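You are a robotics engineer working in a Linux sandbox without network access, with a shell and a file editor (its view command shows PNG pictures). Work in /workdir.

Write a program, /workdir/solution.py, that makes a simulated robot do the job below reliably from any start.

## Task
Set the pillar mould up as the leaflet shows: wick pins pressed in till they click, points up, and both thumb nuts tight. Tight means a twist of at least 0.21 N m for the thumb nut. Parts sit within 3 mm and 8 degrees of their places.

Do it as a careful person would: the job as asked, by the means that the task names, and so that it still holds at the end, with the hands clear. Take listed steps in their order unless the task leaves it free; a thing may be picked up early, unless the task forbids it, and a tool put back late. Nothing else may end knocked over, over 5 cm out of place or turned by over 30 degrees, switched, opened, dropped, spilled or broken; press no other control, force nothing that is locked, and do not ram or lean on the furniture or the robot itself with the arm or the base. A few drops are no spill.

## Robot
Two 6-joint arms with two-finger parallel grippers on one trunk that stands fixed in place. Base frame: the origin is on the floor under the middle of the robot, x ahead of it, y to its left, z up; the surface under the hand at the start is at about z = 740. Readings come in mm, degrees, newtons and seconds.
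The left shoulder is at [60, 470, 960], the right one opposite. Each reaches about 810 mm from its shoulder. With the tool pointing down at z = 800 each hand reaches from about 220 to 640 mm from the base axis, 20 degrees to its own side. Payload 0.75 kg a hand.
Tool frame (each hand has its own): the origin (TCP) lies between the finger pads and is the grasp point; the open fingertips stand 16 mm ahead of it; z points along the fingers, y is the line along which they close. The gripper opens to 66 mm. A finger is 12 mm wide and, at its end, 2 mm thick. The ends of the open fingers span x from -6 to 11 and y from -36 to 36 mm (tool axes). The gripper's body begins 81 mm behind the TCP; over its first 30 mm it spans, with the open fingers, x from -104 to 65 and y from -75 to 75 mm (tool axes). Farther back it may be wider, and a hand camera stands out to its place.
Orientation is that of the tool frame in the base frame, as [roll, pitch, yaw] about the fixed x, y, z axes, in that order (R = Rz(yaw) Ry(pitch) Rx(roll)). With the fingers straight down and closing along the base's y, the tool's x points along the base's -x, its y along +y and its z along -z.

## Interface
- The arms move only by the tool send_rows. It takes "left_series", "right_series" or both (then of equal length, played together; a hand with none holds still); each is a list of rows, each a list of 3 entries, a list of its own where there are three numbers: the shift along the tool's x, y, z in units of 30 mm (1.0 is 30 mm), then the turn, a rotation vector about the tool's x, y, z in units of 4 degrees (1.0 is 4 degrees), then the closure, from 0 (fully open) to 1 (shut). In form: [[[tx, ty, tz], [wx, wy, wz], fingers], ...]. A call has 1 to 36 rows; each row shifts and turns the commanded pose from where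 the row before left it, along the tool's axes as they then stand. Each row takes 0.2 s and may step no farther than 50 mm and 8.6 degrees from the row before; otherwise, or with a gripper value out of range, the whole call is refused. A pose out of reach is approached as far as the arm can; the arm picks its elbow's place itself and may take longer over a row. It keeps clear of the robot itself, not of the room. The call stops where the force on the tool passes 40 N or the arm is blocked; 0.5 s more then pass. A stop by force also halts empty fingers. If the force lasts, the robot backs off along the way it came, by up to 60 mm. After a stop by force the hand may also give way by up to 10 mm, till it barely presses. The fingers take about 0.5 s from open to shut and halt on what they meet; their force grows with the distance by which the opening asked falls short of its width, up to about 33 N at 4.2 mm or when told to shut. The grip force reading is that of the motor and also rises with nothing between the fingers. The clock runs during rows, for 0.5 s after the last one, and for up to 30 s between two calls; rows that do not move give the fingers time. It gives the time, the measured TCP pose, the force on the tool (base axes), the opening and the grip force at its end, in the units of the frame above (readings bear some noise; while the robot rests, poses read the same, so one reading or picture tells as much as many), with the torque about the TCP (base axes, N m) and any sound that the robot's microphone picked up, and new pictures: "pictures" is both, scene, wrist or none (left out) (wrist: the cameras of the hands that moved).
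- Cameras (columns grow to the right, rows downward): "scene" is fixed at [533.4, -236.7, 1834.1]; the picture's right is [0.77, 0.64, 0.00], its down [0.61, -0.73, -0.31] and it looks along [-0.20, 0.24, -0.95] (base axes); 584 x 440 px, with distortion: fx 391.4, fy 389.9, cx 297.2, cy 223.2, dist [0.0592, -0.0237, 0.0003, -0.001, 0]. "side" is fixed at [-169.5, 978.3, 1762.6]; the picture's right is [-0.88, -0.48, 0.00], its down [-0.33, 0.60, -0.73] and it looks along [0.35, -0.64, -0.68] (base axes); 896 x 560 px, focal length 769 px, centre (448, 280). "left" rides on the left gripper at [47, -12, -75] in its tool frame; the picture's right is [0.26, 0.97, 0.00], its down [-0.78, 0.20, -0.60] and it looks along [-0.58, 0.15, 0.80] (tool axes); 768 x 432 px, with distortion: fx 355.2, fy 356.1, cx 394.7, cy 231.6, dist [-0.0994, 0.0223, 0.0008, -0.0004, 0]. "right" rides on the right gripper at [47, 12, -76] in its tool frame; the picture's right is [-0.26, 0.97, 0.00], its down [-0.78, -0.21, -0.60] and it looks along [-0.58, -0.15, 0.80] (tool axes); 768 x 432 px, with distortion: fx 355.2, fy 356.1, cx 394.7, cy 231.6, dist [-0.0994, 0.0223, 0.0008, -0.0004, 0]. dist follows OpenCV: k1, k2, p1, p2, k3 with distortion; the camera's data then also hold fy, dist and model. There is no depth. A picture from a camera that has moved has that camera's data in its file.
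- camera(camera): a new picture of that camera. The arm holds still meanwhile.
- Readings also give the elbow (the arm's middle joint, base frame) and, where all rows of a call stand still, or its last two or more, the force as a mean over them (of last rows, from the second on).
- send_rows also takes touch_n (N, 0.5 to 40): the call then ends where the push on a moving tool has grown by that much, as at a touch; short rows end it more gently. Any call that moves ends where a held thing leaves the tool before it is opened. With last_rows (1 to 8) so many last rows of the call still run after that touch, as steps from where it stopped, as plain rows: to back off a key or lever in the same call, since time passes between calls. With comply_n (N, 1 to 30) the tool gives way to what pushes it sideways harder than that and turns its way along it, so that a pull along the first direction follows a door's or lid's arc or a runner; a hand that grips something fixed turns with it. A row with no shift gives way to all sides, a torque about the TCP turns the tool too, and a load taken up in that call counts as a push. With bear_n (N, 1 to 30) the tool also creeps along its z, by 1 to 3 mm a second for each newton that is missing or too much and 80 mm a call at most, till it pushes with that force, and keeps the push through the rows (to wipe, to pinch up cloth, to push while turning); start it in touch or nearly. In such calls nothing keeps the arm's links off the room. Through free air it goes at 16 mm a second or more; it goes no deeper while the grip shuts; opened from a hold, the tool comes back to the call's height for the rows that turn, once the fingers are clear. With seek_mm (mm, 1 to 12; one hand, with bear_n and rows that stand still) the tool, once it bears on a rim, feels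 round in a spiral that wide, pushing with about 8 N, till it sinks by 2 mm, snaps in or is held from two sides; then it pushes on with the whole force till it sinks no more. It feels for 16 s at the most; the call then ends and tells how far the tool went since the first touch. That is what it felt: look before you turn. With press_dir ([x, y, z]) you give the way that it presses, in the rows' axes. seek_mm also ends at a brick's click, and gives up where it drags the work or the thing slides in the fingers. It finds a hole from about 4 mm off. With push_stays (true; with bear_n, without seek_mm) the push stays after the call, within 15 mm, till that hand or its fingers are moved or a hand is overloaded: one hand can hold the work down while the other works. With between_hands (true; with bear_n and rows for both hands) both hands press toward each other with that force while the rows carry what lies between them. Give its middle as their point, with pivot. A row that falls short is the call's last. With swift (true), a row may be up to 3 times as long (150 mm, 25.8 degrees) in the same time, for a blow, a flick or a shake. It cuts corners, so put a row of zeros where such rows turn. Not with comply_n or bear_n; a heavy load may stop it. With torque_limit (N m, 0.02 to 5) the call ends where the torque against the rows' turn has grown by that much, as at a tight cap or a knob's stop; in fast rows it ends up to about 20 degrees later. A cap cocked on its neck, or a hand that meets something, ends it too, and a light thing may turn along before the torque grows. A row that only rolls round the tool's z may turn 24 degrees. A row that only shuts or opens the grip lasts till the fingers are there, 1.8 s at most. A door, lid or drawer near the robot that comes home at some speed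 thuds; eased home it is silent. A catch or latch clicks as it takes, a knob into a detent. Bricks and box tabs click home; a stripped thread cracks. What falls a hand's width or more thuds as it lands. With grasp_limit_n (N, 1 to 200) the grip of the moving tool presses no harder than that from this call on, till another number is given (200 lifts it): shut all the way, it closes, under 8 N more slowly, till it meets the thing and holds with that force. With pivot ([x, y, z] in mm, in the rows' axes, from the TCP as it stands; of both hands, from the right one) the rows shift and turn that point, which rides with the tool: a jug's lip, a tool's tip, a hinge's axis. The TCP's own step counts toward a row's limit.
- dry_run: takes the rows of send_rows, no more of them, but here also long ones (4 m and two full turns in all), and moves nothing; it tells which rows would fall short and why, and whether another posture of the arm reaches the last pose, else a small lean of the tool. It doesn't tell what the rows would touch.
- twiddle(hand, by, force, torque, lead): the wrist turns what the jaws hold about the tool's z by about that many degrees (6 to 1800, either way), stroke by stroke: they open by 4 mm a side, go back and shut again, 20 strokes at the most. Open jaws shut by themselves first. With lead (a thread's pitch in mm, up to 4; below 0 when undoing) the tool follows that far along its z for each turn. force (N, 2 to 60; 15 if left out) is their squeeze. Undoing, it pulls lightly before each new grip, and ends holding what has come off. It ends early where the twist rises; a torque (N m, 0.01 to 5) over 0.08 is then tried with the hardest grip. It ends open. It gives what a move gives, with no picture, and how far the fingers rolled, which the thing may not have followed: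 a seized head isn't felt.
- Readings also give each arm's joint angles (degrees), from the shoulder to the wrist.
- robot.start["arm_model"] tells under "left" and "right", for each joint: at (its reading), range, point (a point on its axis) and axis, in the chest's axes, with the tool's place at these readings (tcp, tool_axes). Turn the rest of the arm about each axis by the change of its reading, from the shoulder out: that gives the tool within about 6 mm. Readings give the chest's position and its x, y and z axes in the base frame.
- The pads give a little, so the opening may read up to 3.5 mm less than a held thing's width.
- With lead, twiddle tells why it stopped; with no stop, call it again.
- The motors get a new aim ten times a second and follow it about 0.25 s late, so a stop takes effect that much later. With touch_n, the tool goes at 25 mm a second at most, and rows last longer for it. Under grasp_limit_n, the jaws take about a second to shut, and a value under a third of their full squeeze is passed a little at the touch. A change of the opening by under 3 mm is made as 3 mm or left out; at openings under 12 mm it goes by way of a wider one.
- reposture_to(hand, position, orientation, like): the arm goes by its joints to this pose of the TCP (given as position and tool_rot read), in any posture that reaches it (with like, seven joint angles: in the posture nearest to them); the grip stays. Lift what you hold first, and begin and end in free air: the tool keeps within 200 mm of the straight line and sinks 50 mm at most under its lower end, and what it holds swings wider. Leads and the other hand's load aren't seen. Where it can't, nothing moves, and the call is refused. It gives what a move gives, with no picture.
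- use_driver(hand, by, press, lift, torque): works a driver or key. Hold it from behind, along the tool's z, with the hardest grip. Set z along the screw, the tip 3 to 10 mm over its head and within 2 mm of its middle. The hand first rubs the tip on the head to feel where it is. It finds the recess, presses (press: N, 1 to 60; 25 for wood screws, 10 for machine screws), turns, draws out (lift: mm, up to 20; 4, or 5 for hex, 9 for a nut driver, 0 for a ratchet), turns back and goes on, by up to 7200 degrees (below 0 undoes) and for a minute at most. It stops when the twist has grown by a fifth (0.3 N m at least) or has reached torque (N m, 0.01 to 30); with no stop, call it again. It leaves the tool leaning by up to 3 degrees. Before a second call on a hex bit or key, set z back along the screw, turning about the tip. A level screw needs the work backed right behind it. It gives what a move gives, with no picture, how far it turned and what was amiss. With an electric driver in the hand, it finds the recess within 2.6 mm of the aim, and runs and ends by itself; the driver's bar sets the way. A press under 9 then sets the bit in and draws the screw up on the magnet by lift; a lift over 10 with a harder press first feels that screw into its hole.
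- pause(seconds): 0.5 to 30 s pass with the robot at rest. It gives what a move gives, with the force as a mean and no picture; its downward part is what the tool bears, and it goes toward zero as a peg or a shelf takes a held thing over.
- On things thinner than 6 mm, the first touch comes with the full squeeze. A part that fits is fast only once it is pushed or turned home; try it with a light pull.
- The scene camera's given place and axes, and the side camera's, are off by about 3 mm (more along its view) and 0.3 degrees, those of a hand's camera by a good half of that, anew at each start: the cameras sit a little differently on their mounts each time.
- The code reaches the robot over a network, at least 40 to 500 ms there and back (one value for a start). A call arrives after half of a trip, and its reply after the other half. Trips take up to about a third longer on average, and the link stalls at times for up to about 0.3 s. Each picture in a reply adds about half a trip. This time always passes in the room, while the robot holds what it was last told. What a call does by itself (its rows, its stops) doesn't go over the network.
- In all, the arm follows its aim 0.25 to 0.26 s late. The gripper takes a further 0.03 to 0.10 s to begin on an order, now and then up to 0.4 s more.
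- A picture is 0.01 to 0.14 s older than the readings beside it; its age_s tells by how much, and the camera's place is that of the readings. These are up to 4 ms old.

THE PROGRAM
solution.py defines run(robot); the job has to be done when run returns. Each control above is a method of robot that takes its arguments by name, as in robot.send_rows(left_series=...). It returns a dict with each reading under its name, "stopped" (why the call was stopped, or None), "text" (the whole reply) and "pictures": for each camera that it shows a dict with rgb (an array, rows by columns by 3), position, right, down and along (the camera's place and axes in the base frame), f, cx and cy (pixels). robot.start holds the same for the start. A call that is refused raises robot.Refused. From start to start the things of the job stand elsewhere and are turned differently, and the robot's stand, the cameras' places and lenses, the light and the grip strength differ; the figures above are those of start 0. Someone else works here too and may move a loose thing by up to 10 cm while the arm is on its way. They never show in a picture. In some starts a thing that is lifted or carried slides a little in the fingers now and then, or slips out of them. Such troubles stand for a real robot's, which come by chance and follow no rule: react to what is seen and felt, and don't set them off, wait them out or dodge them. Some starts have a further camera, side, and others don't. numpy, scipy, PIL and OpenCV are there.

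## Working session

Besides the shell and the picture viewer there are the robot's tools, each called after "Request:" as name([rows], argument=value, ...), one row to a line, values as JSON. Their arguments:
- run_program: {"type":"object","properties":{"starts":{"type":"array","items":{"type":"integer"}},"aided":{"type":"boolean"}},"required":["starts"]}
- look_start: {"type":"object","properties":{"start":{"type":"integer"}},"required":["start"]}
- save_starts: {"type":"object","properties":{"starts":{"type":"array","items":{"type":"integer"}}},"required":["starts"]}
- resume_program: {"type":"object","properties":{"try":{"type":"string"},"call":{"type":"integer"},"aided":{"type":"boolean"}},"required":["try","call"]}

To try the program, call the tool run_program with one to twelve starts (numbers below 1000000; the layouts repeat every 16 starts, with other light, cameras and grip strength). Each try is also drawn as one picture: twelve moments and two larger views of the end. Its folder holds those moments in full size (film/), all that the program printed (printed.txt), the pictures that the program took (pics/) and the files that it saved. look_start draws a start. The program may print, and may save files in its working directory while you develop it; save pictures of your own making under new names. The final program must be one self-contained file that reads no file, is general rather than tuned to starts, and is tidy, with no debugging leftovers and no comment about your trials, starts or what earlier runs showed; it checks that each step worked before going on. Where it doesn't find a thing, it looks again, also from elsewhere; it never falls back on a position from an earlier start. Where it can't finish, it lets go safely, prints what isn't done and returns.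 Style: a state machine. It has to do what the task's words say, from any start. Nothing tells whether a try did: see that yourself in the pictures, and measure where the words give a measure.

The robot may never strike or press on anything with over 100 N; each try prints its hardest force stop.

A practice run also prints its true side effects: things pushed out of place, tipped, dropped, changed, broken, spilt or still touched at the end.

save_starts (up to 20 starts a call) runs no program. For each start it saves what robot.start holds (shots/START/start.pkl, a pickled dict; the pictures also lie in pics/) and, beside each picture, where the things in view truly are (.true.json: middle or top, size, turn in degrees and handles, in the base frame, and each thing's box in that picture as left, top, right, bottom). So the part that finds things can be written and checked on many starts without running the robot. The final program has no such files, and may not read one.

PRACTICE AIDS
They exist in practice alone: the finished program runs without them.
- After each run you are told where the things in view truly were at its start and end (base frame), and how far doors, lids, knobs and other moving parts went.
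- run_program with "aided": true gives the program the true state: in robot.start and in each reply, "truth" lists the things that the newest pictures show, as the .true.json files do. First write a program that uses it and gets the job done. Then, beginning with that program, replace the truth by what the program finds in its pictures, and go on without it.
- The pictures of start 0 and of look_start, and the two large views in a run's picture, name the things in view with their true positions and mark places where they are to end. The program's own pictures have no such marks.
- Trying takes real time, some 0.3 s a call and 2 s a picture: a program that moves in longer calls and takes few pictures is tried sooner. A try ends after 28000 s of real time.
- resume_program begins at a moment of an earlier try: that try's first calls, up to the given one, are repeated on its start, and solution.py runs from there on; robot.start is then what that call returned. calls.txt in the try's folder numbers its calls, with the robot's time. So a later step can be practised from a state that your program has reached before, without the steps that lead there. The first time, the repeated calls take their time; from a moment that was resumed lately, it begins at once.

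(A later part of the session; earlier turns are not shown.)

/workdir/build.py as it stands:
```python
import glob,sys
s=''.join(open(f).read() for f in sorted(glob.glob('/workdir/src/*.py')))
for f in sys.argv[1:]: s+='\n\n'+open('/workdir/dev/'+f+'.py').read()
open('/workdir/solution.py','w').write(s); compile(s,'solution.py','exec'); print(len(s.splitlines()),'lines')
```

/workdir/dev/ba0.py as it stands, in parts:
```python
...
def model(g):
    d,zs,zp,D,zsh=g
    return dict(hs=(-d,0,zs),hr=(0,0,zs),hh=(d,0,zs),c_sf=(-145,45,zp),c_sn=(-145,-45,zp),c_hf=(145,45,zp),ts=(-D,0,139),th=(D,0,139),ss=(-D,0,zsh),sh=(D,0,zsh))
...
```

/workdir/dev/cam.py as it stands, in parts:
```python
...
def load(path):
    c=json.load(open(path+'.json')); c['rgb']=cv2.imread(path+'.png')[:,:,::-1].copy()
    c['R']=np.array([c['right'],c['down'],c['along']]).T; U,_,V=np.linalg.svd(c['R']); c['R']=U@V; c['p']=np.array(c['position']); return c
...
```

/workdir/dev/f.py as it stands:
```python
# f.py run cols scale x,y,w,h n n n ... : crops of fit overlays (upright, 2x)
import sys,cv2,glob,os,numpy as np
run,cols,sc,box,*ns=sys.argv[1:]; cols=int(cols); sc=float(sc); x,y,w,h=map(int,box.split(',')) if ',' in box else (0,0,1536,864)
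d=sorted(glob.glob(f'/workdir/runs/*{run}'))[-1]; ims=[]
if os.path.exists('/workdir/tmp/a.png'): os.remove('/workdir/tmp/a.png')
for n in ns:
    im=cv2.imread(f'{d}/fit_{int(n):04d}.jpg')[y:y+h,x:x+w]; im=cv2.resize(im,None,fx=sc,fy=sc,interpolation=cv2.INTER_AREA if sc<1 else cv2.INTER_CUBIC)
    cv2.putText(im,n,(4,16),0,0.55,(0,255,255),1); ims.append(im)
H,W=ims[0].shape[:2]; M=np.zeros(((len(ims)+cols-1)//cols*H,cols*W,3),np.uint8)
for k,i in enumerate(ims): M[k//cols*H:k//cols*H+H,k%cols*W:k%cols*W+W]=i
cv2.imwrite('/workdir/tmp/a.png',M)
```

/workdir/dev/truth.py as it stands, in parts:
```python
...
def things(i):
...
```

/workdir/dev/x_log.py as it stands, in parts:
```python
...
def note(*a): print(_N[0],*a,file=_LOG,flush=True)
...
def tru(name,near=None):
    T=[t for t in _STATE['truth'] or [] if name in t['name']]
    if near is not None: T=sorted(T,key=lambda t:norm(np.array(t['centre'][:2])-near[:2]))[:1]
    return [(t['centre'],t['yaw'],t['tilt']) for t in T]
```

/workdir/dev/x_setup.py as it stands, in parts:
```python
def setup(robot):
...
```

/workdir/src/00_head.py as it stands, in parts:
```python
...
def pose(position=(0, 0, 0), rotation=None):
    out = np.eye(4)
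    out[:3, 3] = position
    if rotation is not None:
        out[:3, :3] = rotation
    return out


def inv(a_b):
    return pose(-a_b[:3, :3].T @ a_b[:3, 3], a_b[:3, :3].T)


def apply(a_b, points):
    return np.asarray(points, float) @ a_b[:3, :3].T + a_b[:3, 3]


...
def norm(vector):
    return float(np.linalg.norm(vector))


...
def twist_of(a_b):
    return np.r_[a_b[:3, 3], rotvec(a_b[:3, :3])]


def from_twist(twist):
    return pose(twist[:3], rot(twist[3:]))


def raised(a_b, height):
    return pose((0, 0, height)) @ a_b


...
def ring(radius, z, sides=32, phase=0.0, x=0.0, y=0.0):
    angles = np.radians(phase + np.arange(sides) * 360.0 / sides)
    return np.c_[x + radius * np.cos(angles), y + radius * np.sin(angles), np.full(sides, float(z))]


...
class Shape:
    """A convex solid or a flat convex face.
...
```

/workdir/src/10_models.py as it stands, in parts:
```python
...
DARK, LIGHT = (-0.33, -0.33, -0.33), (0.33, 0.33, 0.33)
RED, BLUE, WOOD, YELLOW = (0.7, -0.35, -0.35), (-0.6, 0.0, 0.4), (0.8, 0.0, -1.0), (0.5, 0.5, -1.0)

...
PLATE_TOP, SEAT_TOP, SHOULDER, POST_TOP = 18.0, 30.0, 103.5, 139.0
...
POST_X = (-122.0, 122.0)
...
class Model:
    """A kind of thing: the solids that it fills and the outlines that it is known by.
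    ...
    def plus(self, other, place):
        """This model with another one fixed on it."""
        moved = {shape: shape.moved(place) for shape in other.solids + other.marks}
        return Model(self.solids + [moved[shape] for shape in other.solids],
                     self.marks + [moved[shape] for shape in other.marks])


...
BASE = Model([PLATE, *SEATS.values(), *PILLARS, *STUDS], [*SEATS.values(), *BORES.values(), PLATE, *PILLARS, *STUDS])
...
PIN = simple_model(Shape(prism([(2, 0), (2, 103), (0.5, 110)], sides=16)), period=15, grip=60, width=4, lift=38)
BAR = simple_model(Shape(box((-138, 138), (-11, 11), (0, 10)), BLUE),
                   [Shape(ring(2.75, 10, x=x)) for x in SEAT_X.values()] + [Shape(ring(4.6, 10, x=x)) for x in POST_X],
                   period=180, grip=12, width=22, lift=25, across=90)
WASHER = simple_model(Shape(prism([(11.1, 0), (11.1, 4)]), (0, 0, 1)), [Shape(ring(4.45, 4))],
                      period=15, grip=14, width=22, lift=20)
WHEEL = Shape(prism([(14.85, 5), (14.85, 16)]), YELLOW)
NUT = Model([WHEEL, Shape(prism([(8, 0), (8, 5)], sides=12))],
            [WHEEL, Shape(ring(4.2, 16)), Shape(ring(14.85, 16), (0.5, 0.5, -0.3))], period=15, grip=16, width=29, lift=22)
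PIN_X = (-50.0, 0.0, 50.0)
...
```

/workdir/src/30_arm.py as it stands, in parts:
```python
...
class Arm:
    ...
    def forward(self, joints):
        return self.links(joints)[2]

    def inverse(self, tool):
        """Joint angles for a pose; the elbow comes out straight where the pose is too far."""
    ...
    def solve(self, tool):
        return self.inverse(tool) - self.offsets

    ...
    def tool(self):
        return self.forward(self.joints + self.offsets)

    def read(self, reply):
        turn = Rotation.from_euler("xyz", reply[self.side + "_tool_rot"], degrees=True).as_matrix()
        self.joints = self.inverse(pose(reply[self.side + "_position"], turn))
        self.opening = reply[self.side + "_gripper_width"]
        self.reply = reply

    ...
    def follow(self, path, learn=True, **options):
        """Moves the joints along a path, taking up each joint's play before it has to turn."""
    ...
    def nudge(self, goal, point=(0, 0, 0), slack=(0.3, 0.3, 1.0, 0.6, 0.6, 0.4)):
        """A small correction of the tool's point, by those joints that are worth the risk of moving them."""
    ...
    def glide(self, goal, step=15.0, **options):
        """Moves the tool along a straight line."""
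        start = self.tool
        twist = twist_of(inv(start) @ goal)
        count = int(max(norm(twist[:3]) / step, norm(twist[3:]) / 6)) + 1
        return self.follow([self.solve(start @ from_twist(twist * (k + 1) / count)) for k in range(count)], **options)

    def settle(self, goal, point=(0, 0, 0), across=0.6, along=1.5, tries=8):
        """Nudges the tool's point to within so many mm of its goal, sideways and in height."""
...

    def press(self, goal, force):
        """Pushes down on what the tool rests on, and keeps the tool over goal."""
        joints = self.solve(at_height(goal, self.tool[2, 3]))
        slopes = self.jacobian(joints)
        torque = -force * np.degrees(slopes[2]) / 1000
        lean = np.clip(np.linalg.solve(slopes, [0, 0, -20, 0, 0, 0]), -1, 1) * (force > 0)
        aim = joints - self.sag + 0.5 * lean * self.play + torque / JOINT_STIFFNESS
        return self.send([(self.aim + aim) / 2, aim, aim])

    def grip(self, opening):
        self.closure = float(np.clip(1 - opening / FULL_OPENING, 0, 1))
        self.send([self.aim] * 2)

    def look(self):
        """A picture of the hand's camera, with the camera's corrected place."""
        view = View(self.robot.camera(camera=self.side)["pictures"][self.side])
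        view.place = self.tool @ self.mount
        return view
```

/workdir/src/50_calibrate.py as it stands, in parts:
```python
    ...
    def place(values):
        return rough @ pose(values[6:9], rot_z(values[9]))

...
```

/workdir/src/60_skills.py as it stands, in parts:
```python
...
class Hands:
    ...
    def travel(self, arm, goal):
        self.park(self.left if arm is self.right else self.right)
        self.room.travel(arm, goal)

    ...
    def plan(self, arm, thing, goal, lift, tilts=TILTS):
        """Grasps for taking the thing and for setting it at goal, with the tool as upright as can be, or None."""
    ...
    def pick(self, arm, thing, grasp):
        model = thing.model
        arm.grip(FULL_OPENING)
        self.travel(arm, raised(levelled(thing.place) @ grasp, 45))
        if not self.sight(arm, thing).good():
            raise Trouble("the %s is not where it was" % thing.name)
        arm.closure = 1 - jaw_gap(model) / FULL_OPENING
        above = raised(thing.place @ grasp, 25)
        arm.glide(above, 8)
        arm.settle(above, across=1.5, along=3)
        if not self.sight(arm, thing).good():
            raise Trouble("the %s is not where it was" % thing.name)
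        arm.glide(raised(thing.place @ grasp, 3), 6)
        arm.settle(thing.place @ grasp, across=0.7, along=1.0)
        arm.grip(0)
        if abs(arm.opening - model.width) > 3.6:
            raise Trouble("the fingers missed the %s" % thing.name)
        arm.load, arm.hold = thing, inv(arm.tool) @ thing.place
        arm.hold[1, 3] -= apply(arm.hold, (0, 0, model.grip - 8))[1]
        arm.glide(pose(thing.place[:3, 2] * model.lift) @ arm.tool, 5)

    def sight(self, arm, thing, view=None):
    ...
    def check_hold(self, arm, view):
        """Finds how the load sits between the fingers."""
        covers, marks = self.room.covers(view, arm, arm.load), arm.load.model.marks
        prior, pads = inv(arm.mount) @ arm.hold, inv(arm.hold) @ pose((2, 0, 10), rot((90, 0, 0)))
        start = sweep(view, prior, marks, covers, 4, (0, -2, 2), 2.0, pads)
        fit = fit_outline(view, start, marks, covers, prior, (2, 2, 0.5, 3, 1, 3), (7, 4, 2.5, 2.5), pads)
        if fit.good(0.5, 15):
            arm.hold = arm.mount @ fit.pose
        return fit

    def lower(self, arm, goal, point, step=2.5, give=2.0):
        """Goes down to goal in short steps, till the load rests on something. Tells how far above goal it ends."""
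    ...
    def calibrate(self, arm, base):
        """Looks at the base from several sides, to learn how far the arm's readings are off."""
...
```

View /workdir/start0/pics/000_scene.png

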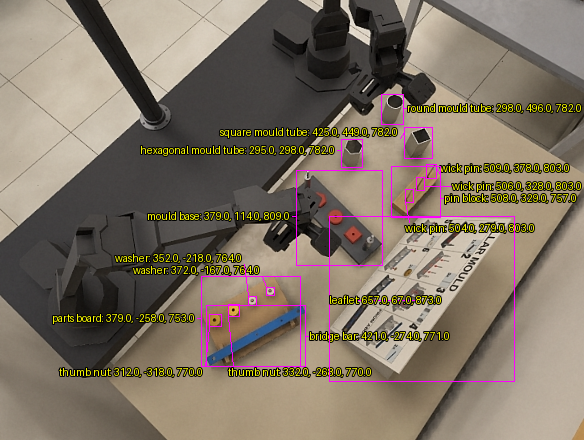

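View /workdir/start0/pics/000_side.png

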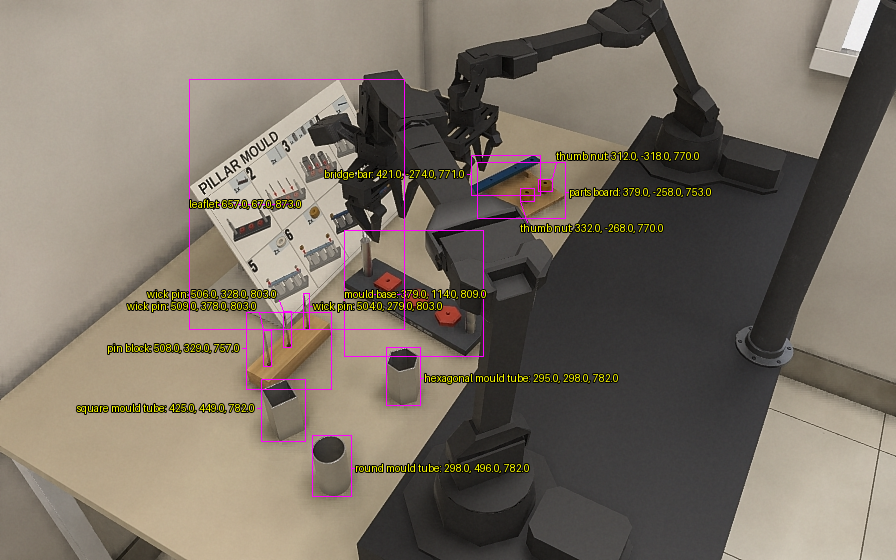

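```bash
cd /workdir && cat > dev/x_parts.py <<'E'
def run(robot):
    H,of=setup(robot); A=H.right; base=of(BASE)[0]
    H.calibrate(A,base); note(A.offsets)
    jobs=[(of(BAR)[0],pose((0,0,SHOULDER)))]+[(t,pose((x,0,SHOULDER+10))) for t,x in zip(of(WASHER),POST_X)]+[(t,pose((x,0,SHOULDER+14))) for t,x in zip(of(NUT),POST_X)]
    for th,site in jobs:
        entry=POST_TOP-site[2,3]
        take,leave=H.plan(A,th,base.place@site,entry+25)
        H.pick(A,th,take); note('hold',th.name,twist_of(A.hold@take),tru(th.name,A.tool[:3,3]))
        site=site@leave@inv(take)
        H.travel(A,raised(base.place@site,entry+25)@inv(A.hold))
        for h in (8,5):
            v=A.look(); H.check_hold(A,v); H.sight(A,base,v); g=base.place@site@inv(A.hold)
            if h==8: A.glide(raised(g,entry+h),5)
            else: A.settle(raised(g,entry+6),A.hold[:3,3],along=3)
        note('hover',tru(th.name,A.tool[:3,3]),tru('base'))
        left=H.lower(A,raised(g,-1),A.hold[:3,3]); note('lowered to',left-1,tru(th.name,A.tool[:3,3]))
        H.check_hold(A,A.look())
        if th.model is NUT:
            for k in range(4):
                r=H.robot.twiddle(hand=A.side,by=720,force=25,torque=0.3,lead=1.25); A.read(r); A.aim=A.joints.copy(); A.look(); note(tru(th.name,A.tool[:3,3]))
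                print([l for l in r['text'].split('\n') if not l.startswith(('left_','right_','chest','truth'))])
        A.grip(th.model.width+10); A.load=None; A.glide(raised(A.tool,entry+20),8)
        H.room.things.remove(th); base.model=base.model.plus(th.model,site); H.sight(A,base); note(tru(th.name,A.tool[:3,3]))
E
python3 build.py x_layouts x_log x_setup x_parts
```

```text
938 lines
```

Request:
run_program(starts=[7], aided=true)

```text
start 7: the program crashed; ended at 144 s after 89 calls; force stops 0; side effects: none; picture: runs/017_start7/film.png
truly, at the start (base frame, mm): mould base middle [363.0, -176.0, 809.0], turned -12.0 degrees; square mould tube middle [275.0, -4.0, 782.0], turned 62.0 degrees; round mould tube middle [248.0, 365.0, 782.0], turned -74.0 degrees; hexagonal mould tube middle [467.0, -5.0, 782.0], turned -89.0 degrees; bridge bar middle [396.0, -424.0, 771.0], turned -75.0 degrees; washer middle [293.0, -367.0, 764.0], turned -75.0 degrees; washer middle [307.0, -420.0, 764.0], turned -75.0 degrees; wick pin middle [392.0, 224.0, 803.0], turned -109.0 degrees; wick pin middle [375.0, 177.0, 803.0], turned -109.0 degrees; wick pin middle [359.0, 130.0, 803.0], turned -109.0 degrees; thumb nut middle [320.0, -472.0, 770.0], turned -75.0 degrees; thumb nut middle [334.0, -524.0, 770.0], turned -75.0 degrees; pin block middle [377.0, 177.0, 757.0], turned -109.0 degrees; parts board middle [352.0, -436.0, 753.0], turned -75.0 degrees; leaflet middle [702.0, -116.0, 873.0], turned -105.0 degrees
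truly, at the end (base frame, mm): mould base middle [363.0, -176.0, 809.0], turned -12.0 degrees; square mould tube middle [275.0, -4.0, 782.0], turned 62.0 degrees; round mould tube middle [248.0, 365.0, 782.0], turned -74.0 degrees; hexagonal mould tube middle [467.0, -5.0, 782.0], turned -89.0 degrees; bridge bar middle [364.0, -176.0, 848.0], turned -12.0 degrees; washer middle [264.0, -154.0, 855.0], turned -80.0 degrees; washer middle [482.0, -201.0, 855.0], turned -57.0 degrees; wick pin middle [392.0, 224.0, 803.0], turned -109.0 degrees; wick pin middle [375.0, 177.0, 803.0], turned -109.0 degrees; wick pin middle [359.0, 130.0, 803.0], turned -109.0 degrees; thumb nut middle [321.0, -472.0, 770.0], turned -75.0 degrees; thumb nut middle [334.0, -524.0, 770.0], turned -75.0 degrees; parts board middle [353.0, -436.0, 753.0], turned -75.0 degrees
Traceback (most recent call last):
  File "solution.py", line 923, in run
    H.pick(A,th,take); note('hold',th.name,twist_of(A.hold@take),tru(th.name,A.tool[:3,3]))
    ~~~~~~^^^^^^^^^^^
  File "solution.py", line 793, in pick
    raise Trouble("the %s is not where it was" % thing.name)
<run_path>.Trouble: the thumb nut is not where it was
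```

```bash
cd /workdir && cut -c1-210 runs/017_start7/log.txt | sed -n 18,200p
```

```text
12 [-0.61  0.06 -0.18  1.94  0.32  0.06]
13 grip<pick r t33 [ 376.3 -218.9  972.7] F [-9. -9. -3.] w 66.0 0 
14 travel<travel<pick r t41 [ 403.2 -403.2  835.7] F [4. 0. 5.] w 66.0 0 
15 travel<travel<pick r t43 [ 396.2 -424.4  823.2] F [3. 1. 6.] w 66.0 0 
16 camera right look<sight<pick
16    fit sight 1.00 245 d [-0.1  0.4  0.3  0.  -0.1 -0.3]
17 glide<pick r t44 [ 397.3 -425.6  803.8] F [ 3. -0.  6.] w 43.9 0 
18 camera right look<sight<pick
18    fit sight 1.00 261 d [-0.2  0.1  0.3  0.1 -0.1  0. ]
19 glide<pick r t46 [ 397.  -424.1  781.9] F [ 4. -0.  4.] w 43.9 0 
20 nudge<settle<pick r t47 [ 397.  -424.4  777.5] F [5. 0. 5.] w 43.9 0 
21 grip<pick r t49 [ 396.8 -424.6  777.2] F [-3.  1.  3.] w 21.6 33 
22 glide<pick r t51 [ 396.  -424.9  801.6] F [ -2.  -1. -12.] w 21.6 33 
22 hold bridge bar [-0.27  0.01 -0.95  0.    0.2  -0.16] [([395.0, -424.0, 795.0], -75.0, 0)]
23 travel<travel r t55 [ 368.2 -177.7  913.3] F [-11. -11.  -4.] w 21.6 32 
24 camera right look
24    fit check_hold 0.96 223 d [-0.1  0.   0.5 -1.2  0.2 -0.1]
24    fit sight 1.00 55 d [ 0.5  0.4 -0.3 -0.  -0.  -0.1]
25 glide r t57 [ 366.3 -175.4  897.3] F [2. 1. 4.] w 21.6 33 
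26 camera right look
26    fit check_hold 0.96 239 d [ 0.1  0.3 -0.3  3.5 -0.1  0. ]
26    fit sight 1.00 47 d [ 0.2  0.1 -0.4 -0.   0.   0.1]
27 nudge<settle r t59 [ 366.6 -174.6  894.7] F [-12. -12.  -4.] w 21.6 32 
27 hover [([363.0, -176.0, 888.0], -12.0, 2)] [([363.0, -176.0, 809.0], -12.0, 0)]
28 nudge<lower r t60 [ 366.2 -173.7  893.1] F [-7. -7.  1.] w 21.6 33 
29 nudge<lower r t61 [ 367.1 -173.5  889.3] F [-12. -11.  -2.] w 21.6 33 
30 nudge<lower r t62 [ 367.4 -173.3  888.7] F [-4. -2.  1.] w 21.6 33 
31 nudge<lower r t63 [ 366.1 -174.9  883.3] F [-8. -8. -1.] w 21.6 33 
32 nudge<lower r t64 [ 366.2 -174.8  879.7] F [ -9. -10.  -1.] w 21.6 33 
33 nudge<lower r t65 [ 366.9 -174.2  876.6] F [2. 4. 2.] w 21.6 32 
34 nudge<lower r t66 [ 366.9 -174.3  873.7] F [4. 5. 3.] w 21.6 33 
35 nudge<lower r t68 [ 366.9 -174.5  870.5] F [3. 3. 1.] w 21.6 33 
36 nudge<lower r t68 [ 366.3 -173.7  869.4] F [-0. -0.  3.] w 21.6 32 
37 nudge<lower r t70 [ 366.2 -174.7  864.2] F [-5. -4.  1.] w 21.6 33 
38 nudge<lower r t71 [ 366.7 -174.   862.5] F [4. 6. 2.] w 21.6 33 
39 nudge<lower r t72 [ 366.8 -174.2  859.4] F [3. 4. 2.] w 21.6 33 
40 nudge<lower r t73 [ 366.4 -174.3  857.2] F [-1. -0.  3.] w 21.6 32 
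41 nudge<lower r t74 [ 366.6 -174.1  856.1] F [-0.  1.  6.] w 21.6 32 
42 nudge<lower r t75 [ 366.9 -174.2  855.2] F [-8. -7.  7.] w 21.6 32 
42 lowered to 1.394565804742001 [([364.0, -176.0, 848.0], -12.0, 2)]
43 camera right look
43    fit check_hold 0.96 213 d [-0.1 -0.3  0.4 -3.2  0.2 -0. ]
44 grip r t77 [ 366.7 -174.5  855.4] F [-5. -4.  0.] w 31.5 0 
45 glide r t80 [ 367.  -174.5  910.1] F [-0. -1. -9.] w 31.5 0 
46 camera right look<sight
46    fit sight 0.98 401 d [0.1 0.4 0.2 0.1 0.2 0.1]
46 [([364.0, -176.0, 848.0], -12.0, 0)]
47 grip<pick r t82 [ 367.3 -174.   911.1] F [ 1.  1. -7.] w 65.5 0 
48 travel<travel<pick r t85 [ 295.4 -367.4  821.9] F [2. 2. 6.] w 65.5 0 
49 camera right look<sight<pick
49    fit sight 0.91 75 d [-0.2 -0.2  0.   0.   0.  -0.2]
50 glide<pick r t87 [ 296.5 -365.3  801.4] F [ 3. -1.  5.] w 43.7 0 
51 camera right look<sight<pick
51    fit sight 0.96 92 d [-0.3 -0.2 -0.   0.   0.  -0.5]
52 glide<pick r t89 [ 294.1 -364.   778.9] F [4. 0. 6.] w 43.7 0 
53 nudge<settle<pick r t90 [ 295.4 -364.2  775.7] F [1. 0. 7.] w 43.7 0 
54 grip<pick r t92 [ 295.2 -364.3  775.3] F [-3. -1.  5.] w 20.5 33 
55 glide<pick r t94 [ 296.8 -363.2  797.9] F [ -2.   0. -10.] w 20.5 32 
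55 hold washer [-0.17 -0.06 -0.56 -0.41  0.28  0.03] [([294.0, -366.0, 786.0], -75.0, 0)]
56 travel<travel r t98 [ 250.3 -152.   911.1] F [ -6. -12.  -2.] w 20.5 32 
57 camera right look
57    fit check_hold 0.94 82 d [ 0.1 -0.1  0.5 -0.4 -0.3 -0. ]
57    fit sight 0.91 342 d [-0.1  0.7 -0.1  0.2  0.4  0. ]
58 glide r t100 [ 251.2 -150.1  901.2] F [0. 2. 6.] w 20.5 32 
59 camera right look
59    fit check_hold 0.93 81 d [ 0.   0.  -0.1  0.  -0.2 -0. ]
59    fit sight 0.91 342 d [0.1 0.5 0.  0.2 0.5 0. ]
60 nudge<settle r t101 [ 249.8 -149.6  898.7] F [2. 6. 6.] w 20.5 33 
60 hover [([246.0, -151.0, 887.0], -117.0, 0)] [([363.0, -176.0, 809.0], -12.0, 0)]
61 nudge<lower r t102 [ 250.7 -149.   895.5] F [-1. -1.  3.] w 20.5 33 
62 nudge<lower r t103 [ 249.6 -150.   893. ] F [3. 6. 9.] w 20.5 32 
63 nudge<lower r t104 [ 249.8 -149.6  893. ] F [-2. -3. 12.] w 20.5 32 
63 lowered to 25.83803597907297 [([246.0, -151.0, 881.0], -116.0, 0)]
64 camera right look
64    fit check_hold 0.89 78 d [ 0.  -0.1  0.1  0.1 -0.1 -0. ]
65 grip r t107 [ 249.7 -149.5  893.1] F [-1.  0.  0.] w 32.4 0 
66 glide r t109 [ 249.8 -150.2  939.6] F [-0. -1. -9.] w 32.4 0 
67 camera right look<sight
67    fit sight 0.85 470 d [-1.6  0.5  0.2  0.1  0.3 -0.1]
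67 [([264.0, -154.0, 855.0], -80.0, 180)]
68 grip<pick r t111 [ 250.1 -149.5  940.5] F [ 0.  2. -7.] w 66.0 0 
69 travel<travel<pick r t115 [ 310.4 -418.7  823.8] F [12.  4. -5.] w 66.0 0 
70 camera right look<sight<pick
70    fit sight 0.96 78 d [-0.2  0.  -0.1  0.  -0.   0. ]
71 glide<pick r t117 [ 307.9 -420.4  798.4] F [4. 1. 6.] w 43.9 0 
72 camera right look<sight<pick
72    fit sight 0.98 95 d [ 0.   0.2  0.1  0.  -0.  -0.2]
73 glide<pick r t119 [ 308.6 -419.3  779.2] F [2. 0. 6.] w 43.9 0 
74 nudge<settle<pick r t120 [ 309.8 -419.2  776.3] F [1. 1. 6.] w 43.9 0 
75 grip<pick r t121 [ 310.1 -419.3  775.8] F [ 5.  0. 11.] w 20.5 32 
76 glide<pick r t123 [ 312.  -419.4  797.2] F [ -2.  -1. -11.] w 20.5 32 
76 hold washer [ 0.74  0.02 -0.19  0.26 -0.04  0.46] [([309.0, -419.0, 785.0], -75.0, 2)]
77 travel<travel r t128 [ 489.4 -205.8  910.7] F [-17. -12.  -3.] w 20.5 33 
78 camera right look
78    fit check_hold 0.62 55 d [ 0.2  0.2  0.4  0.5 -0.7  0. ]
78    fit sight 0.93 173 d [-0.2  0.2  0.6  0.1  0.3 -0. ]
79 glide r t130 [ 485.5 -201.3  899.3] F [1. 1. 5.] w 20.5 33 
80 camera right look
80    fit check_hold 0.72 63 d [-0.   0.  -0.1 -0.3  0.6 -0. ]
80    fit sight 0.99 165 d [-0.8 -0.1  1.2  0.   0.4  0.1]
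81 nudge<settle r t131 [ 486.8 -201.3  896.6] F [3. 2. 5.] w 20.5 33 
81 hover [([483.0, -202.0, 885.0], -57.0, 1)] [([363.0, -176.0, 809.0], -12.0, 0)]
82 nudge<lower r t132 [ 486.9 -201.1  896.3] F [4. 2. 6.] w 20.5 32 
82 lowered to 29.30564142734363 [([483.0, -202.0, 884.0], -57.0, 1)]
83 camera right look
83    fit check_hold 0.70 62 d [-0.1 -0.   0.1 -0.3  0.5  0. ]
84 grip r t134 [ 486.8 -201.2  896.1] F [ 1.  0. -0.] w 32.4 0 
85 glide r t137 [ 487.3 -201.2  939.4] F [-0.  0. -7.] w 32.4 0 
86 camera right look<sight
86    fit sight 0.93 217 d [-0.  -0.4  0.5 -0.1  0.2  0.1]
86 [([482.0, -201.0, 855.0], -57.0, 0)]
87 grip<pick r t138 [ 487.7 -201.2  941.5] F [ 8.  4. -3.] w 66.0 0 
88 travel<travel<pick r t143 [ 318.1 -472.6  827.2] F [12.  1. -4.] w 66.0 0 
89 camera right look<sight<pick
89    fit sight 0.60 110 d [ 0.   0.2 -0.7  0.  -0.   0.9]
```

```bash
cd /workdir && python3 dev/f.py 017_start7 2 0.5 all 24 57 59 78 80 89
```

```text
(no output)
```

View /workdir/tmp/a.png

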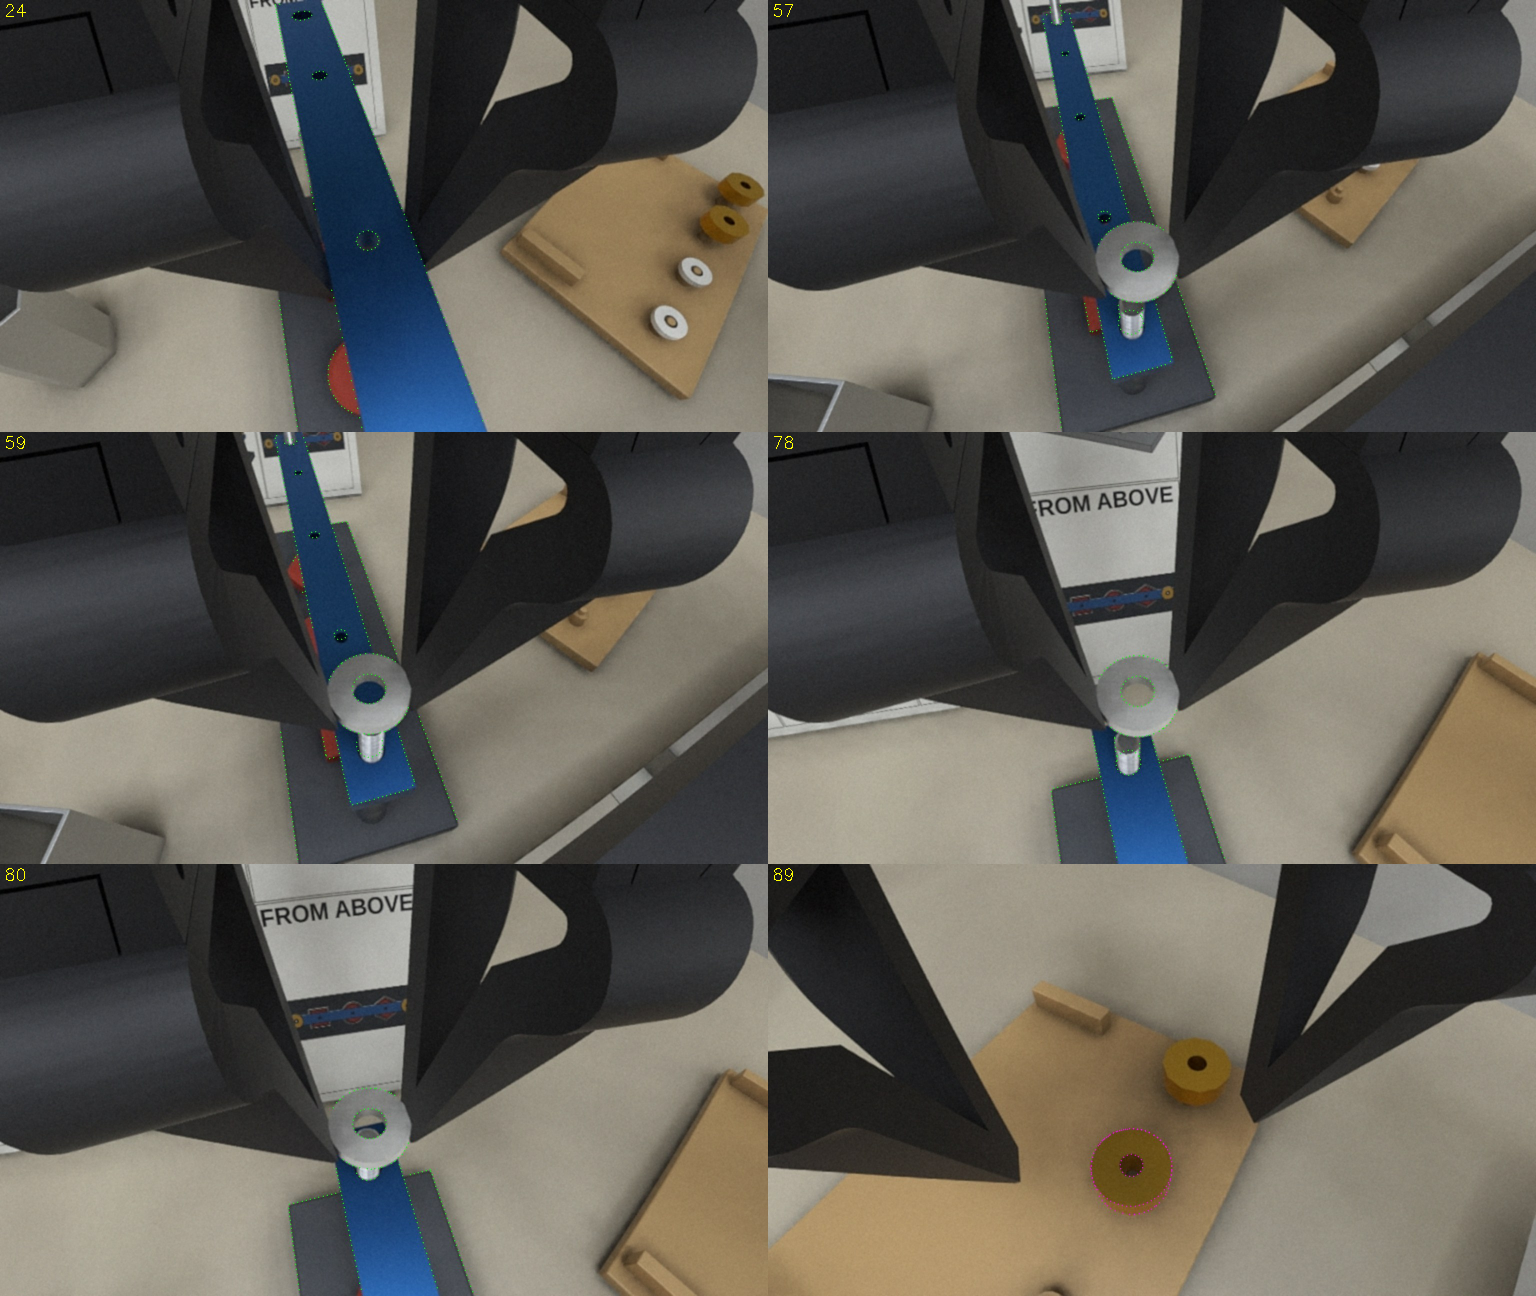

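```bash
cd /workdir && python3 - <<'E'
import re
def sub(f,a,b):
    s=open(f).read(); assert s.count(a)==1,(f,a,s.count(a)); open(f,'w').write(s.replace(a,b))
sub('src/10_models.py','(0.5, 0.5, -1.0)','(0.25, 0.25, -1.0)')
sub('src/10_models.py','''            [WHEEL, Shape(ring(4.2, 16)), Shape(ring(14.85, 16), (0.5, 0.5, -0.3))], period''','''            [WHEEL, Shape(ring(4.2, 16))], period''')
sub('src/10_models.py','''BAR = simple''','''PIN_ENDS = [Shape(PIN.solids[0].corners, None, heights) for heights in ((-1, 40), (76, 111))]
BAR = simple''')
sub('src/30_arm.py','''    def press(self''','''    def swung(self, tool, point, height):
        """The pose that the tool gets when the shoulder alone brings its point to this height."""
        joints = self.inverse(tool)
        for _ in range(3):
            spot = apply(self.forward(joints), point)
            joints[1] += np.degrees((spot[2] - height) / norm((spot - self.shoulder)[:2]))
        return self.forward(joints)

    def line_up(self, goal, point, across=0.3, turn=0.6):
        """Nudges the tool till a swing of the shoulder alone, which has no side play, takes its point to goal."""
        for _ in range(10):
            above = self.swung(goal, point, apply(self.tool, point)[2])
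            lean, twist = np.split(np.abs(twist_of(inv(above) @ self.tool)[3:]), [2])
            if norm(apply(above, point) - apply(self.tool, point)) < across and norm(lean) < 0.8 and twist < turn:
                break
            self.nudge(above, point, (across / 2, across / 2, 2, 0.5, 0.5, turn / 2))

    def press(self''')
sub('src/60_skills.py','''        arm.load, arm.hold = thing, inv(arm.tool) @ thing.place
        arm.hold[1, 3] -= apply(arm.hold, (0, 0, model.grip - 8))[1]
''','''        arm.load = thing
        arm.hold = from_twist(twist_of(inv(arm.tool) @ thing.place @ grasp) * (1, 0, 1, 0, 1, 0)) @ inv(grasp)
''')
sub('src/60_skills.py','''        prior, pads =''','''        if arm.load.model is PIN:
            covers, marks = [], PIN_ENDS
        prior, pads =''')
sub('src/60_skills.py','(2, 2, 0.5, 3, 1, 3)','(2, 1, 0.3, 0.2, 0.2, 3)')
E
cat > /workdir/dev/sub.py <<'E'
def sub(f,a,b):
    f='/workdir/'+f; s=open(f).read(); assert s.count(a)==1,(f,a,s.count(a)); open(f,'w').write(s.replace(a,b))
E
cat > dev/x_parts.py <<'E'
def run(robot):
    H,of=setup(robot); A=H.right; base=of(BASE)[0]
    H.calibrate(A,base); note(A.offsets)
    jobs=[(of(BAR)[0],pose((0,0,SHOULDER)))]+[(t,pose((x,0,SHOULDER+10))) for t,x in zip(of(WASHER),POST_X)]+[(t,pose((x,0,SHOULDER+14))) for t,x in zip(of(NUT),POST_X)]
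    for th,site in jobs:
        entry=POST_TOP-site[2,3]
        take,leave=H.plan(A,th,base.place@site,entry+25)
        H.pick(A,th,take); note('hold',th.name,twist_of(A.hold@take),tru(th.name,A.tool[:3,3]))
        site=site@leave@inv(take)
        H.travel(A,raised(base.place@site,entry+22)@inv(A.hold)@pose((-20,0,0)))
        v=A.look(); H.check_hold(A,v); H.sight(A,base,v); g=base.place@site@inv(A.hold); p=A.hold[:3,3]
        door=raised(g,entry); z=apply(door,p)[2]
        A.glide(A.swung(door,p,z+14),5); A.glide(A.swung(door,p,z+6),3)
        A.line_up(door,p,0.3,0.2 if th.model is BAR else 1)
        v=A.look(); h=A.hold; H.check_hold(A,v); A.hold=h
        A.follow([A.solve(A.swung(A.tool,p,z+d)) for d in (2,0,-1.5)],learn=False)
        note('door',twist_of(inv(door)@A.tool),tru(th.name,A.tool[:3,3]),tru('base'))
        A.glide(raised(door,-8),2,learn=False); note('in',twist_of(inv(door)@A.tool),tru(th.name,A.tool[:3,3]))
        if A.tool[2,3]<door[2,3]-3:
            A.glide(raised(g,-1),3,learn=False); note('home',twist_of(inv(g)@A.tool),tru(th.name,A.tool[:3,3]))
        H.check_hold(A,A.look())
        if th.model is NUT:
            for k in range(4):
                r=H.robot.twiddle(hand=A.side,by=720,force=25,torque=0.3,lead=1.25); A.read(r); A.aim=A.joints.copy(); H.sight(A,base); note(tru(th.name,A.tool[:3,3]))
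        A.grip(th.model.width+10); A.load=None; A.glide(raised(A.tool,entry+20),8)
        H.room.things.remove(th); base.model=base.model.plus(Model(th.model.solids,[]),site); H.sight(A,base); note(tru(th.name,A.tool[:3,3]))
E
python3 build.py x_layouts x_log x_setup x_parts
```

```text
961 lines
```

Request:
run_program(starts=[7], aided=true)

```text
start 7: the program ran to its end; ended at 594 s after 162 calls; force stops 0; side effects: mould nut is still touched; picture: runs/018_start7/film.png
truly, at the start (base frame, mm): mould base middle [363.0, -176.0, 809.0], turned -12.0 degrees; square mould tube middle [275.0, -4.0, 782.0], turned 62.0 degrees; round mould tube middle [248.0, 365.0, 782.0], turned -74.0 degrees; hexagonal mould tube middle [467.0, -5.0, 782.0], turned -89.0 degrees; bridge bar middle [396.0, -424.0, 771.0], turned -75.0 degrees; washer middle [293.0, -367.0, 764.0], turned -75.0 degrees; washer middle [307.0, -420.0, 764.0], turned -75.0 degrees; wick pin middle [392.0, 224.0, 803.0], turned -109.0 degrees; wick pin middle [375.0, 177.0, 803.0], turned -109.0 degrees; wick pin middle [359.0, 130.0, 803.0], turned -109.0 degrees; thumb nut middle [320.0, -472.0, 770.0], turned -75.0 degrees; thumb nut middle [334.0, -524.0, 770.0], turned -75.0 degrees; pin block middle [377.0, 177.0, 757.0], turned -109.0 degrees; parts board middle [352.0, -436.0, 753.0], turned -75.0 degrees; leaflet middle [702.0, -116.0, 873.0], turned -105.0 degrees
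truly, at the end (base frame, mm): mould base middle [364.0, -172.0, 809.0], turned -14.0 degrees; square mould tube middle [275.0, -4.0, 782.0], turned 62.0 degrees; round mould tube middle [248.0, 365.0, 782.0], turned -74.0 degrees; hexagonal mould tube middle [467.0, -5.0, 782.0], turned -89.0 degrees; bridge bar middle [364.0, -172.0, 848.0], turned -14.0 degrees; washer middle [246.0, -144.0, 855.0], turned -110.0 degrees; washer middle [482.0, -202.0, 855.0], turned -44.0 degrees; wick pin middle [392.0, 224.0, 803.0], turned -109.0 degrees; wick pin middle [375.0, 177.0, 803.0], turned -109.0 degrees; wick pin middle [359.0, 130.0, 803.0], turned -109.0 degrees; thumb nut middle [246.0, -143.0, 871.0], turned -164.0 degrees; thumb nut middle [483.0, -201.0, 872.0], turned 156.0 degrees; leaflet middle [702.0, -116.0, 873.0], turned -105.0 degrees; parts board middle [352.0, -436.0, 753.0], turned -76.0 degrees; pin block middle [377.0, 177.0, 757.0], turned -109.0 degrees
```

```bash
cd /workdir && cut -c1-330 runs/018_start7/log.txt | sed -n 30,200p | grep -v "<pick\|camera"
```

```text
23 hold bridge bar [ 0.41 -0.   -0.51  0.    0.    0.  ] [([394.0, -425.0, 794.0], -75.0, 0)]
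24 travel<travel r t56 [ 387.6 -182.1  911.6] F [-12. -12.  -4.] w 21.6 33 
25    fit check_hold 0.97 239 d [ 0.4 -0.  -0.3  0.  -0.2  0.2]
25    fit sight 1.00 60 d [ 0.4  0.3  0.2 -0.  -0.  -0.2]
26 glide r t58 [ 368.7 -174.7  903.9] F [13. 12. -3.] w 21.6 33 
27 glide r t60 [ 367.8 -174.4  897.8] F [-9. -8. -2.] w 21.6 32 
28 nudge<line_up r t61 [ 367.5 -173.9  897.7] F [-5. -3.  1.] w 21.6 33 
29 nudge<line_up r t62 [ 367.4 -174.1  897.7] F [-8. -7. -4.] w 21.6 33 
30 nudge<line_up r t63 [ 365.9 -173.6  895.8] F [-5. -5.  1.] w 21.6 33 
31 nudge<line_up r t64 [ 367.6 -174.9  895.7] F [-5. -4. -2.] w 21.6 33 
32 nudge<line_up r t65 [ 366.8 -174.2  895.8] F [-4. -4. -2.] w 21.6 32 
33    fit check_hold 0.97 244 d [-0.1 -0.  -0.   0.  -0.  -0. ]
34  r t67 [ 366.1 -174.6  889.3] F [-8. -9. -1.] w 21.6 33 
34 door [ 0.19  0.04  1.38  0.01  0.67 -0.15] [([363.0, -176.0, 882.0], -12.0, 1)] [([363.0, -176.0, 809.0], -12.0, 0)]
35 glide r t68 [ 367.2 -174.2  884.5] F [2. 1. 5.] w 21.6 33 
35 in [-0.86  0.59  6.23 -0.08  0.06 -0.21] [([364.0, -175.0, 877.0], -12.0, 2)]
36 glide r t71 [ 367.  -174.   857.8] F [2. 2. 5.] w 21.6 32 
36 home [-0.81  0.6  -2.55  0.07 -0.1  -0.18] [([364.0, -175.0, 851.0], -12.0, 1)]
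37    fit check_hold 0.96 228 d [-0.1 -0.  -0.1  0.   1.4  0.1]
38 grip r t73 [ 367.4 -174.   857.4] F [2. 3. 2.] w 31.5 0 
39 glide r t76 [ 368.3 -174.3  914.5] F [ 0. -1. -8.] w 31.5 0 
40    fit sight 0.99 181 d [ 0.  -0.2  0.6  0.1  0.2  0.2]
40 [([363.0, -176.0, 848.0], -12.0, 0)]
43    fit sight 0.90 74 d [-0.2 -0.  -0.3  0.   0.  -0.5]
46    fit sight 0.96 92 d [-0.3 -0.3  0.2 -0.   0.   0.1]
50 hold washer [ 0.68  0.    0.16  0.    0.23 -0.  ] [([294.0, -366.0, 785.0], -75.0, 1)]
51 travel<travel r t94 [ 269.6 -156.9  910.6] F [ -7. -12.  -2.] w 20.5 32 
52    fit check_hold 0.95 80 d [-0.   0.3  0.2 -0.4 -0.1  0. ]
52    fit sight 0.98 177 d [-0.2  0.6  0.6  0.1  0.1  0.1]
53 glide r t96 [ 248.5 -146.   909.9] F [ 9. 14. -1.] w 20.5 32 
54 glide r t98 [ 248.7 -148.6  897.9] F [-1.  0.  5.] w 20.5 32 
55 nudge<line_up r t99 [ 249.  -148.7  896.3] F [-1. -1.  2.] w 20.5 33 
56 nudge<line_up r t100 [ 247.5 -148.8  893.8] F [-1. -4.  2.] w 20.5 32 
57 nudge<line_up r t101 [ 247.5 -148.8  893.7] F [-4. -5.  2.] w 20.5 32 
58 nudge<line_up r t102 [ 247.8 -149.1  893.4] F [-2. -1.  3.] w 20.5 32 
59    fit check_hold 0.93 79 d [-0.   0.   0.   0.2  0.1 -0. ]
60  r t104 [ 247.9 -149.9  891.4] F [-3. -5.  2.] w 20.5 33 
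60 door [-0.3  -0.78  2.19  0.06  0.32  0.05] [([244.0, -151.0, 879.0], -117.0, 1)] [([363.0, -176.0, 809.0], -12.0, 0)]
61 glide r t106 [ 248.5 -149.   885.7] F [2. 3. 5.] w 20.5 33 
61 in [-0.73  0.14  7.95  0.07 -0.19  0.08] [([244.0, -151.0, 873.0], -117.0, 1)]
62 glide r t108 [ 248.3 -148.6  869.7] F [ 3.  4. 16.] w 20.5 32 
62 home [-0.7   0.47 -1.55  0.19 -0.14  0.06] [([244.0, -150.0, 857.0], -117.0, 1)]
63    fit check_hold 0.97 35 d [-0.   0.1 -0.1  0.4  0.1 -0. ]
64 grip r t111 [ 248.2 -148.5  869.8] F [1. 1. 0.] w 32.4 0 
65 glide r t113 [ 248.7 -148.1  915.2] F [-1. -0. -9.] w 32.4 0 
66    fit sight 0.98 242 d [-0.2 -0.   0.4  0.1  0.1 -0. ]
66 [([244.0, -150.0, 855.0], -117.0, 0)]
69    fit sight 0.99 81 d [-0.1  0.3 -0.2  0.  -0.  -0.4]
71    fit sight 0.98 94 d [-0.2  0.   0.1  0.  -0.   0.3]
76 hold washer [-0.56  0.   -0.13  0.   -0.24  0.  ] [([305.0, -420.0, 785.0], -75.0, 1)]
77 travel<travel r t134 [ 507.  -208.9  907.3] F [-18. -12.  -3.] w 20.5 33 
78    fit check_hold 0.61 55 d [-0.2 -0.2  0.3  0.6 -0.6 -0. ]
78    fit sight 0.89 75 d [-0.9  0.   0.6  0.   0.1 -0.1]
79 glide r t136 [ 487.4 -201.2  905. ] F [20. 12.  1.] w 20.5 33 
80 glide r t138 [ 485.4 -200.4  900.3] F [-3. -2.  3.] w 20.5 33 
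81 nudge<line_up r t139 [ 484.7 -200.5  898.1] F [-6. -4. -1.] w 20.5 33 
82 nudge<line_up r t140 [ 486.4 -199.9  898.2] F [1. 2. 1.] w 20.5 33 
83 nudge<line_up r t141 [ 486.  -200.3  898.1] F [2. 1. 0.] w 20.5 32 
84 nudge<line_up r t142 [ 486.  -200.4  898. ] F [ 1.  0. -0.] w 20.5 33 
85 nudge<line_up r t143 [ 486.  -200.3  897.9] F [ 1.  2. -1.] w 20.5 32 
86 nudge<line_up r t144 [ 485.9 -200.4  897.7] F [8. 6. 2.] w 20.5 32 
87 nudge<line_up r t145 [ 485.  -201.   897.4] F [1. 1. 4.] w 20.5 32 
88 nudge<line_up r t146 [ 484.9 -200.9  897.3] F [-7. -4. -1.] w 20.5 33 
89 nudge<line_up r t148 [ 485.4 -201.5  897.3] F [-14.  -8.  -2.] w 20.5 32 
90 nudge<line_up r t149 [ 486.1 -200.7  897.4] F [1. 0. 3.] w 20.5 33 
91    fit check_hold 0.69 61 d [-0.1 -0.   0.2 -0.2  0.1  0. ]
92  r t150 [ 485.6 -200.7  890.8] F [-8. -6.  1.] w 20.5 33 
92 door [-0.52  0.19  1.66 -0.29 -0.56 -0.  ] [([483.0, -201.0, 879.0], -57.0, 1)] [([363.0, -176.0, 809.0], -12.0, 0)]
93 glide r t152 [ 484.8 -200.9  883.8] F [-9. -6.  1.] w 20.5 33 
93 in [ 0.06 -0.14  8.62  0.01  0.34  0.1 ] [([482.0, -202.0, 872.0], -57.0, 2)]
94 glide r t154 [ 485.7 -200.1  868.9] F [ 2.  0. 11.] w 20.5 32 
94 home [-0.52  0.77 -1.99 -0.27  0.12 -0.02] [([483.0, -201.0, 857.0], -57.0, 1)]
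95    fit check_hold 1.00 45 d [-0.1 -0.  -0.1 -0.4  0.4  0. ]
96 grip r t156 [ 485.3 -199.8  865.5] F [4. 2. 5.] w 32.4 0 
97 glide r t158 [ 484.2 -200.8  910.8] F [-2. -1. -8.] w 32.4 0 
98    fit sight 0.96 107 d [-0.1 -0.2  0.4 -0.   0.2  0. ]
98 [([482.0, -201.0, 855.0], -56.0, 0)]
101    fit sight 0.97 105 d [ 0.1  0.3 -0.8  0.  -0.  -1.3]
103    fit sight 0.98 124 d [ 0.4  0.4 -0.5 -0.  -0.  -1.9]
109 hold thumb nut [-0.86  0.   -0.07 -0.   -0.35  0.  ] [([318.0, -472.0, 794.0], -76.0, 1)]
110 travel<travel r t181 [ 268.8 -157.5  910.2] F [ -7. -12.  -3.] w 28.3 33 
111    fit check_hold 0.81 107 d [ 0.  -0.2  0.1  0.7 -0.7 -0. ]
111    fit sight 0.98 165 d [0.1 0.  0.7 0.1 0.1 0. ]
112 glide r t183 [ 248.7 -143.9  915.3] F [ 8. 14. -1.] w 28.3 32 
113 glide r t185 [ 245.8 -146.5  900.9] F [ 1. -2.  2.] w 28.3 33 
114 nudge<line_up r t186 [ 245.4 -147.8  900.2] F [2. 4. 2.] w 28.3 32 
115    fit check_hold 0.85 111 d [-0.   0.   0.1 -0.   0.   0. ]
116  r t188 [ 245.9 -149.1  894.4] F [1. 1. 5.] w 28.3 33 
116 door [-1.01 -0.39  1.02  0.06 -0.55 -0.23] [([244.0, -151.0, 887.0], -54.0, 1)] [([363.0, -176.0, 809.0], -12.0, 0)]
117 glide r t190 [ 245.4 -148.7  887.6] F [1. 2. 4.] w 28.3 33 
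117 in [-0.68 -0.09  7.79 -0.03 -0.17 -0.2 ] [([244.0, -151.0, 880.0], -54.0, 1)]
118 glide r t191 [ 245.4 -148.8  879.9] F [-1. -0. 22.] w 28.3 32 
118 home [-0.46 -0.18 -6.   -0.22 -0.3  -0.15] [([244.0, -151.0, 872.0], -55.0, 0)]
119    fit check_hold 0.85 116 d [-0.3 -0.2  0.8 -1.2  1.2 -0. ]
120  r t254 [ 246.3 -145.6  865.7] F [-1.  1.  4.] w 65.8 0 fingers rolled: 215.0 | strokes: 3
121    fit sight 0.90 195 d [0.1 1.8 0.8 0.2 0.2 2.5]
121 [([243.0, -162.0, 872.0], 86.0, 0)]
122  r t327 [ 246.9 -140.8  873.6] F [-1. -0.  0.] w 65.5 0 fingers rolled: 21.0 | strokes: 3 | stopped: the twist at the wrist rose to the torque asked for
123    fit sight 0.46 56 d [ 0.5 -4.9  0.1 -0.   0.1 -4.2]
123 [([245.0, -142.0, 872.0], 35.0, 0)]
124  r t400 [ 247.4 -135.8  872.1] F [-0.  6.  9.] w 65.5 0 fingers rolled: 202.0 | strokes: 4
125    fit sight 0.35 61 d [-0.6 -6.   1.3  0.   0.  -4.2]
125 [([245.0, -143.0, 871.0], -165.0, 0)]
126  r t438 [ 256.1 -141.6  873. ] F [0. 1. 1.] w 66.0 0 stopped: the force on the tool changed by as much as was asked; the commanded pose is now the measured one | fingers rolled: 0.0 | strokes: 0
127    fit sight 0.27 42 d [-0.7 -3.8 -0.3  0.   0.1 -2. ]
127 [([246.0, -143.0, 871.0], -165.0, 0)]
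128 grip r t440 [ 252.8 -143.1  873.3] F [-4. -4. -1.] w 39.1 0 
129 glide r t442 [ 252.3 -147.9  909.6] F [-1. -0. -9.] w 39.1 0 right hand out of reach, approached as far as the arm can: row 7 (row 7: joint 6 at its end (1 is at the shoulder); short by 8.0 mm and 1.0 degrees)
130    fit sight 0.35 29 d [-1.2 -8.1 -0.4  0.1  0.1 -3.1]
130 [([246.0, -143.0, 871.0], -164.0, 0)]
133    fit sight 0.93 100 d [ 0.3  0.3 -0.3  0.  -0.   0.2]
136    fit sight 0.94 120 d [-0.   0.2 -0.4  0.  -0.  -0.8]
```

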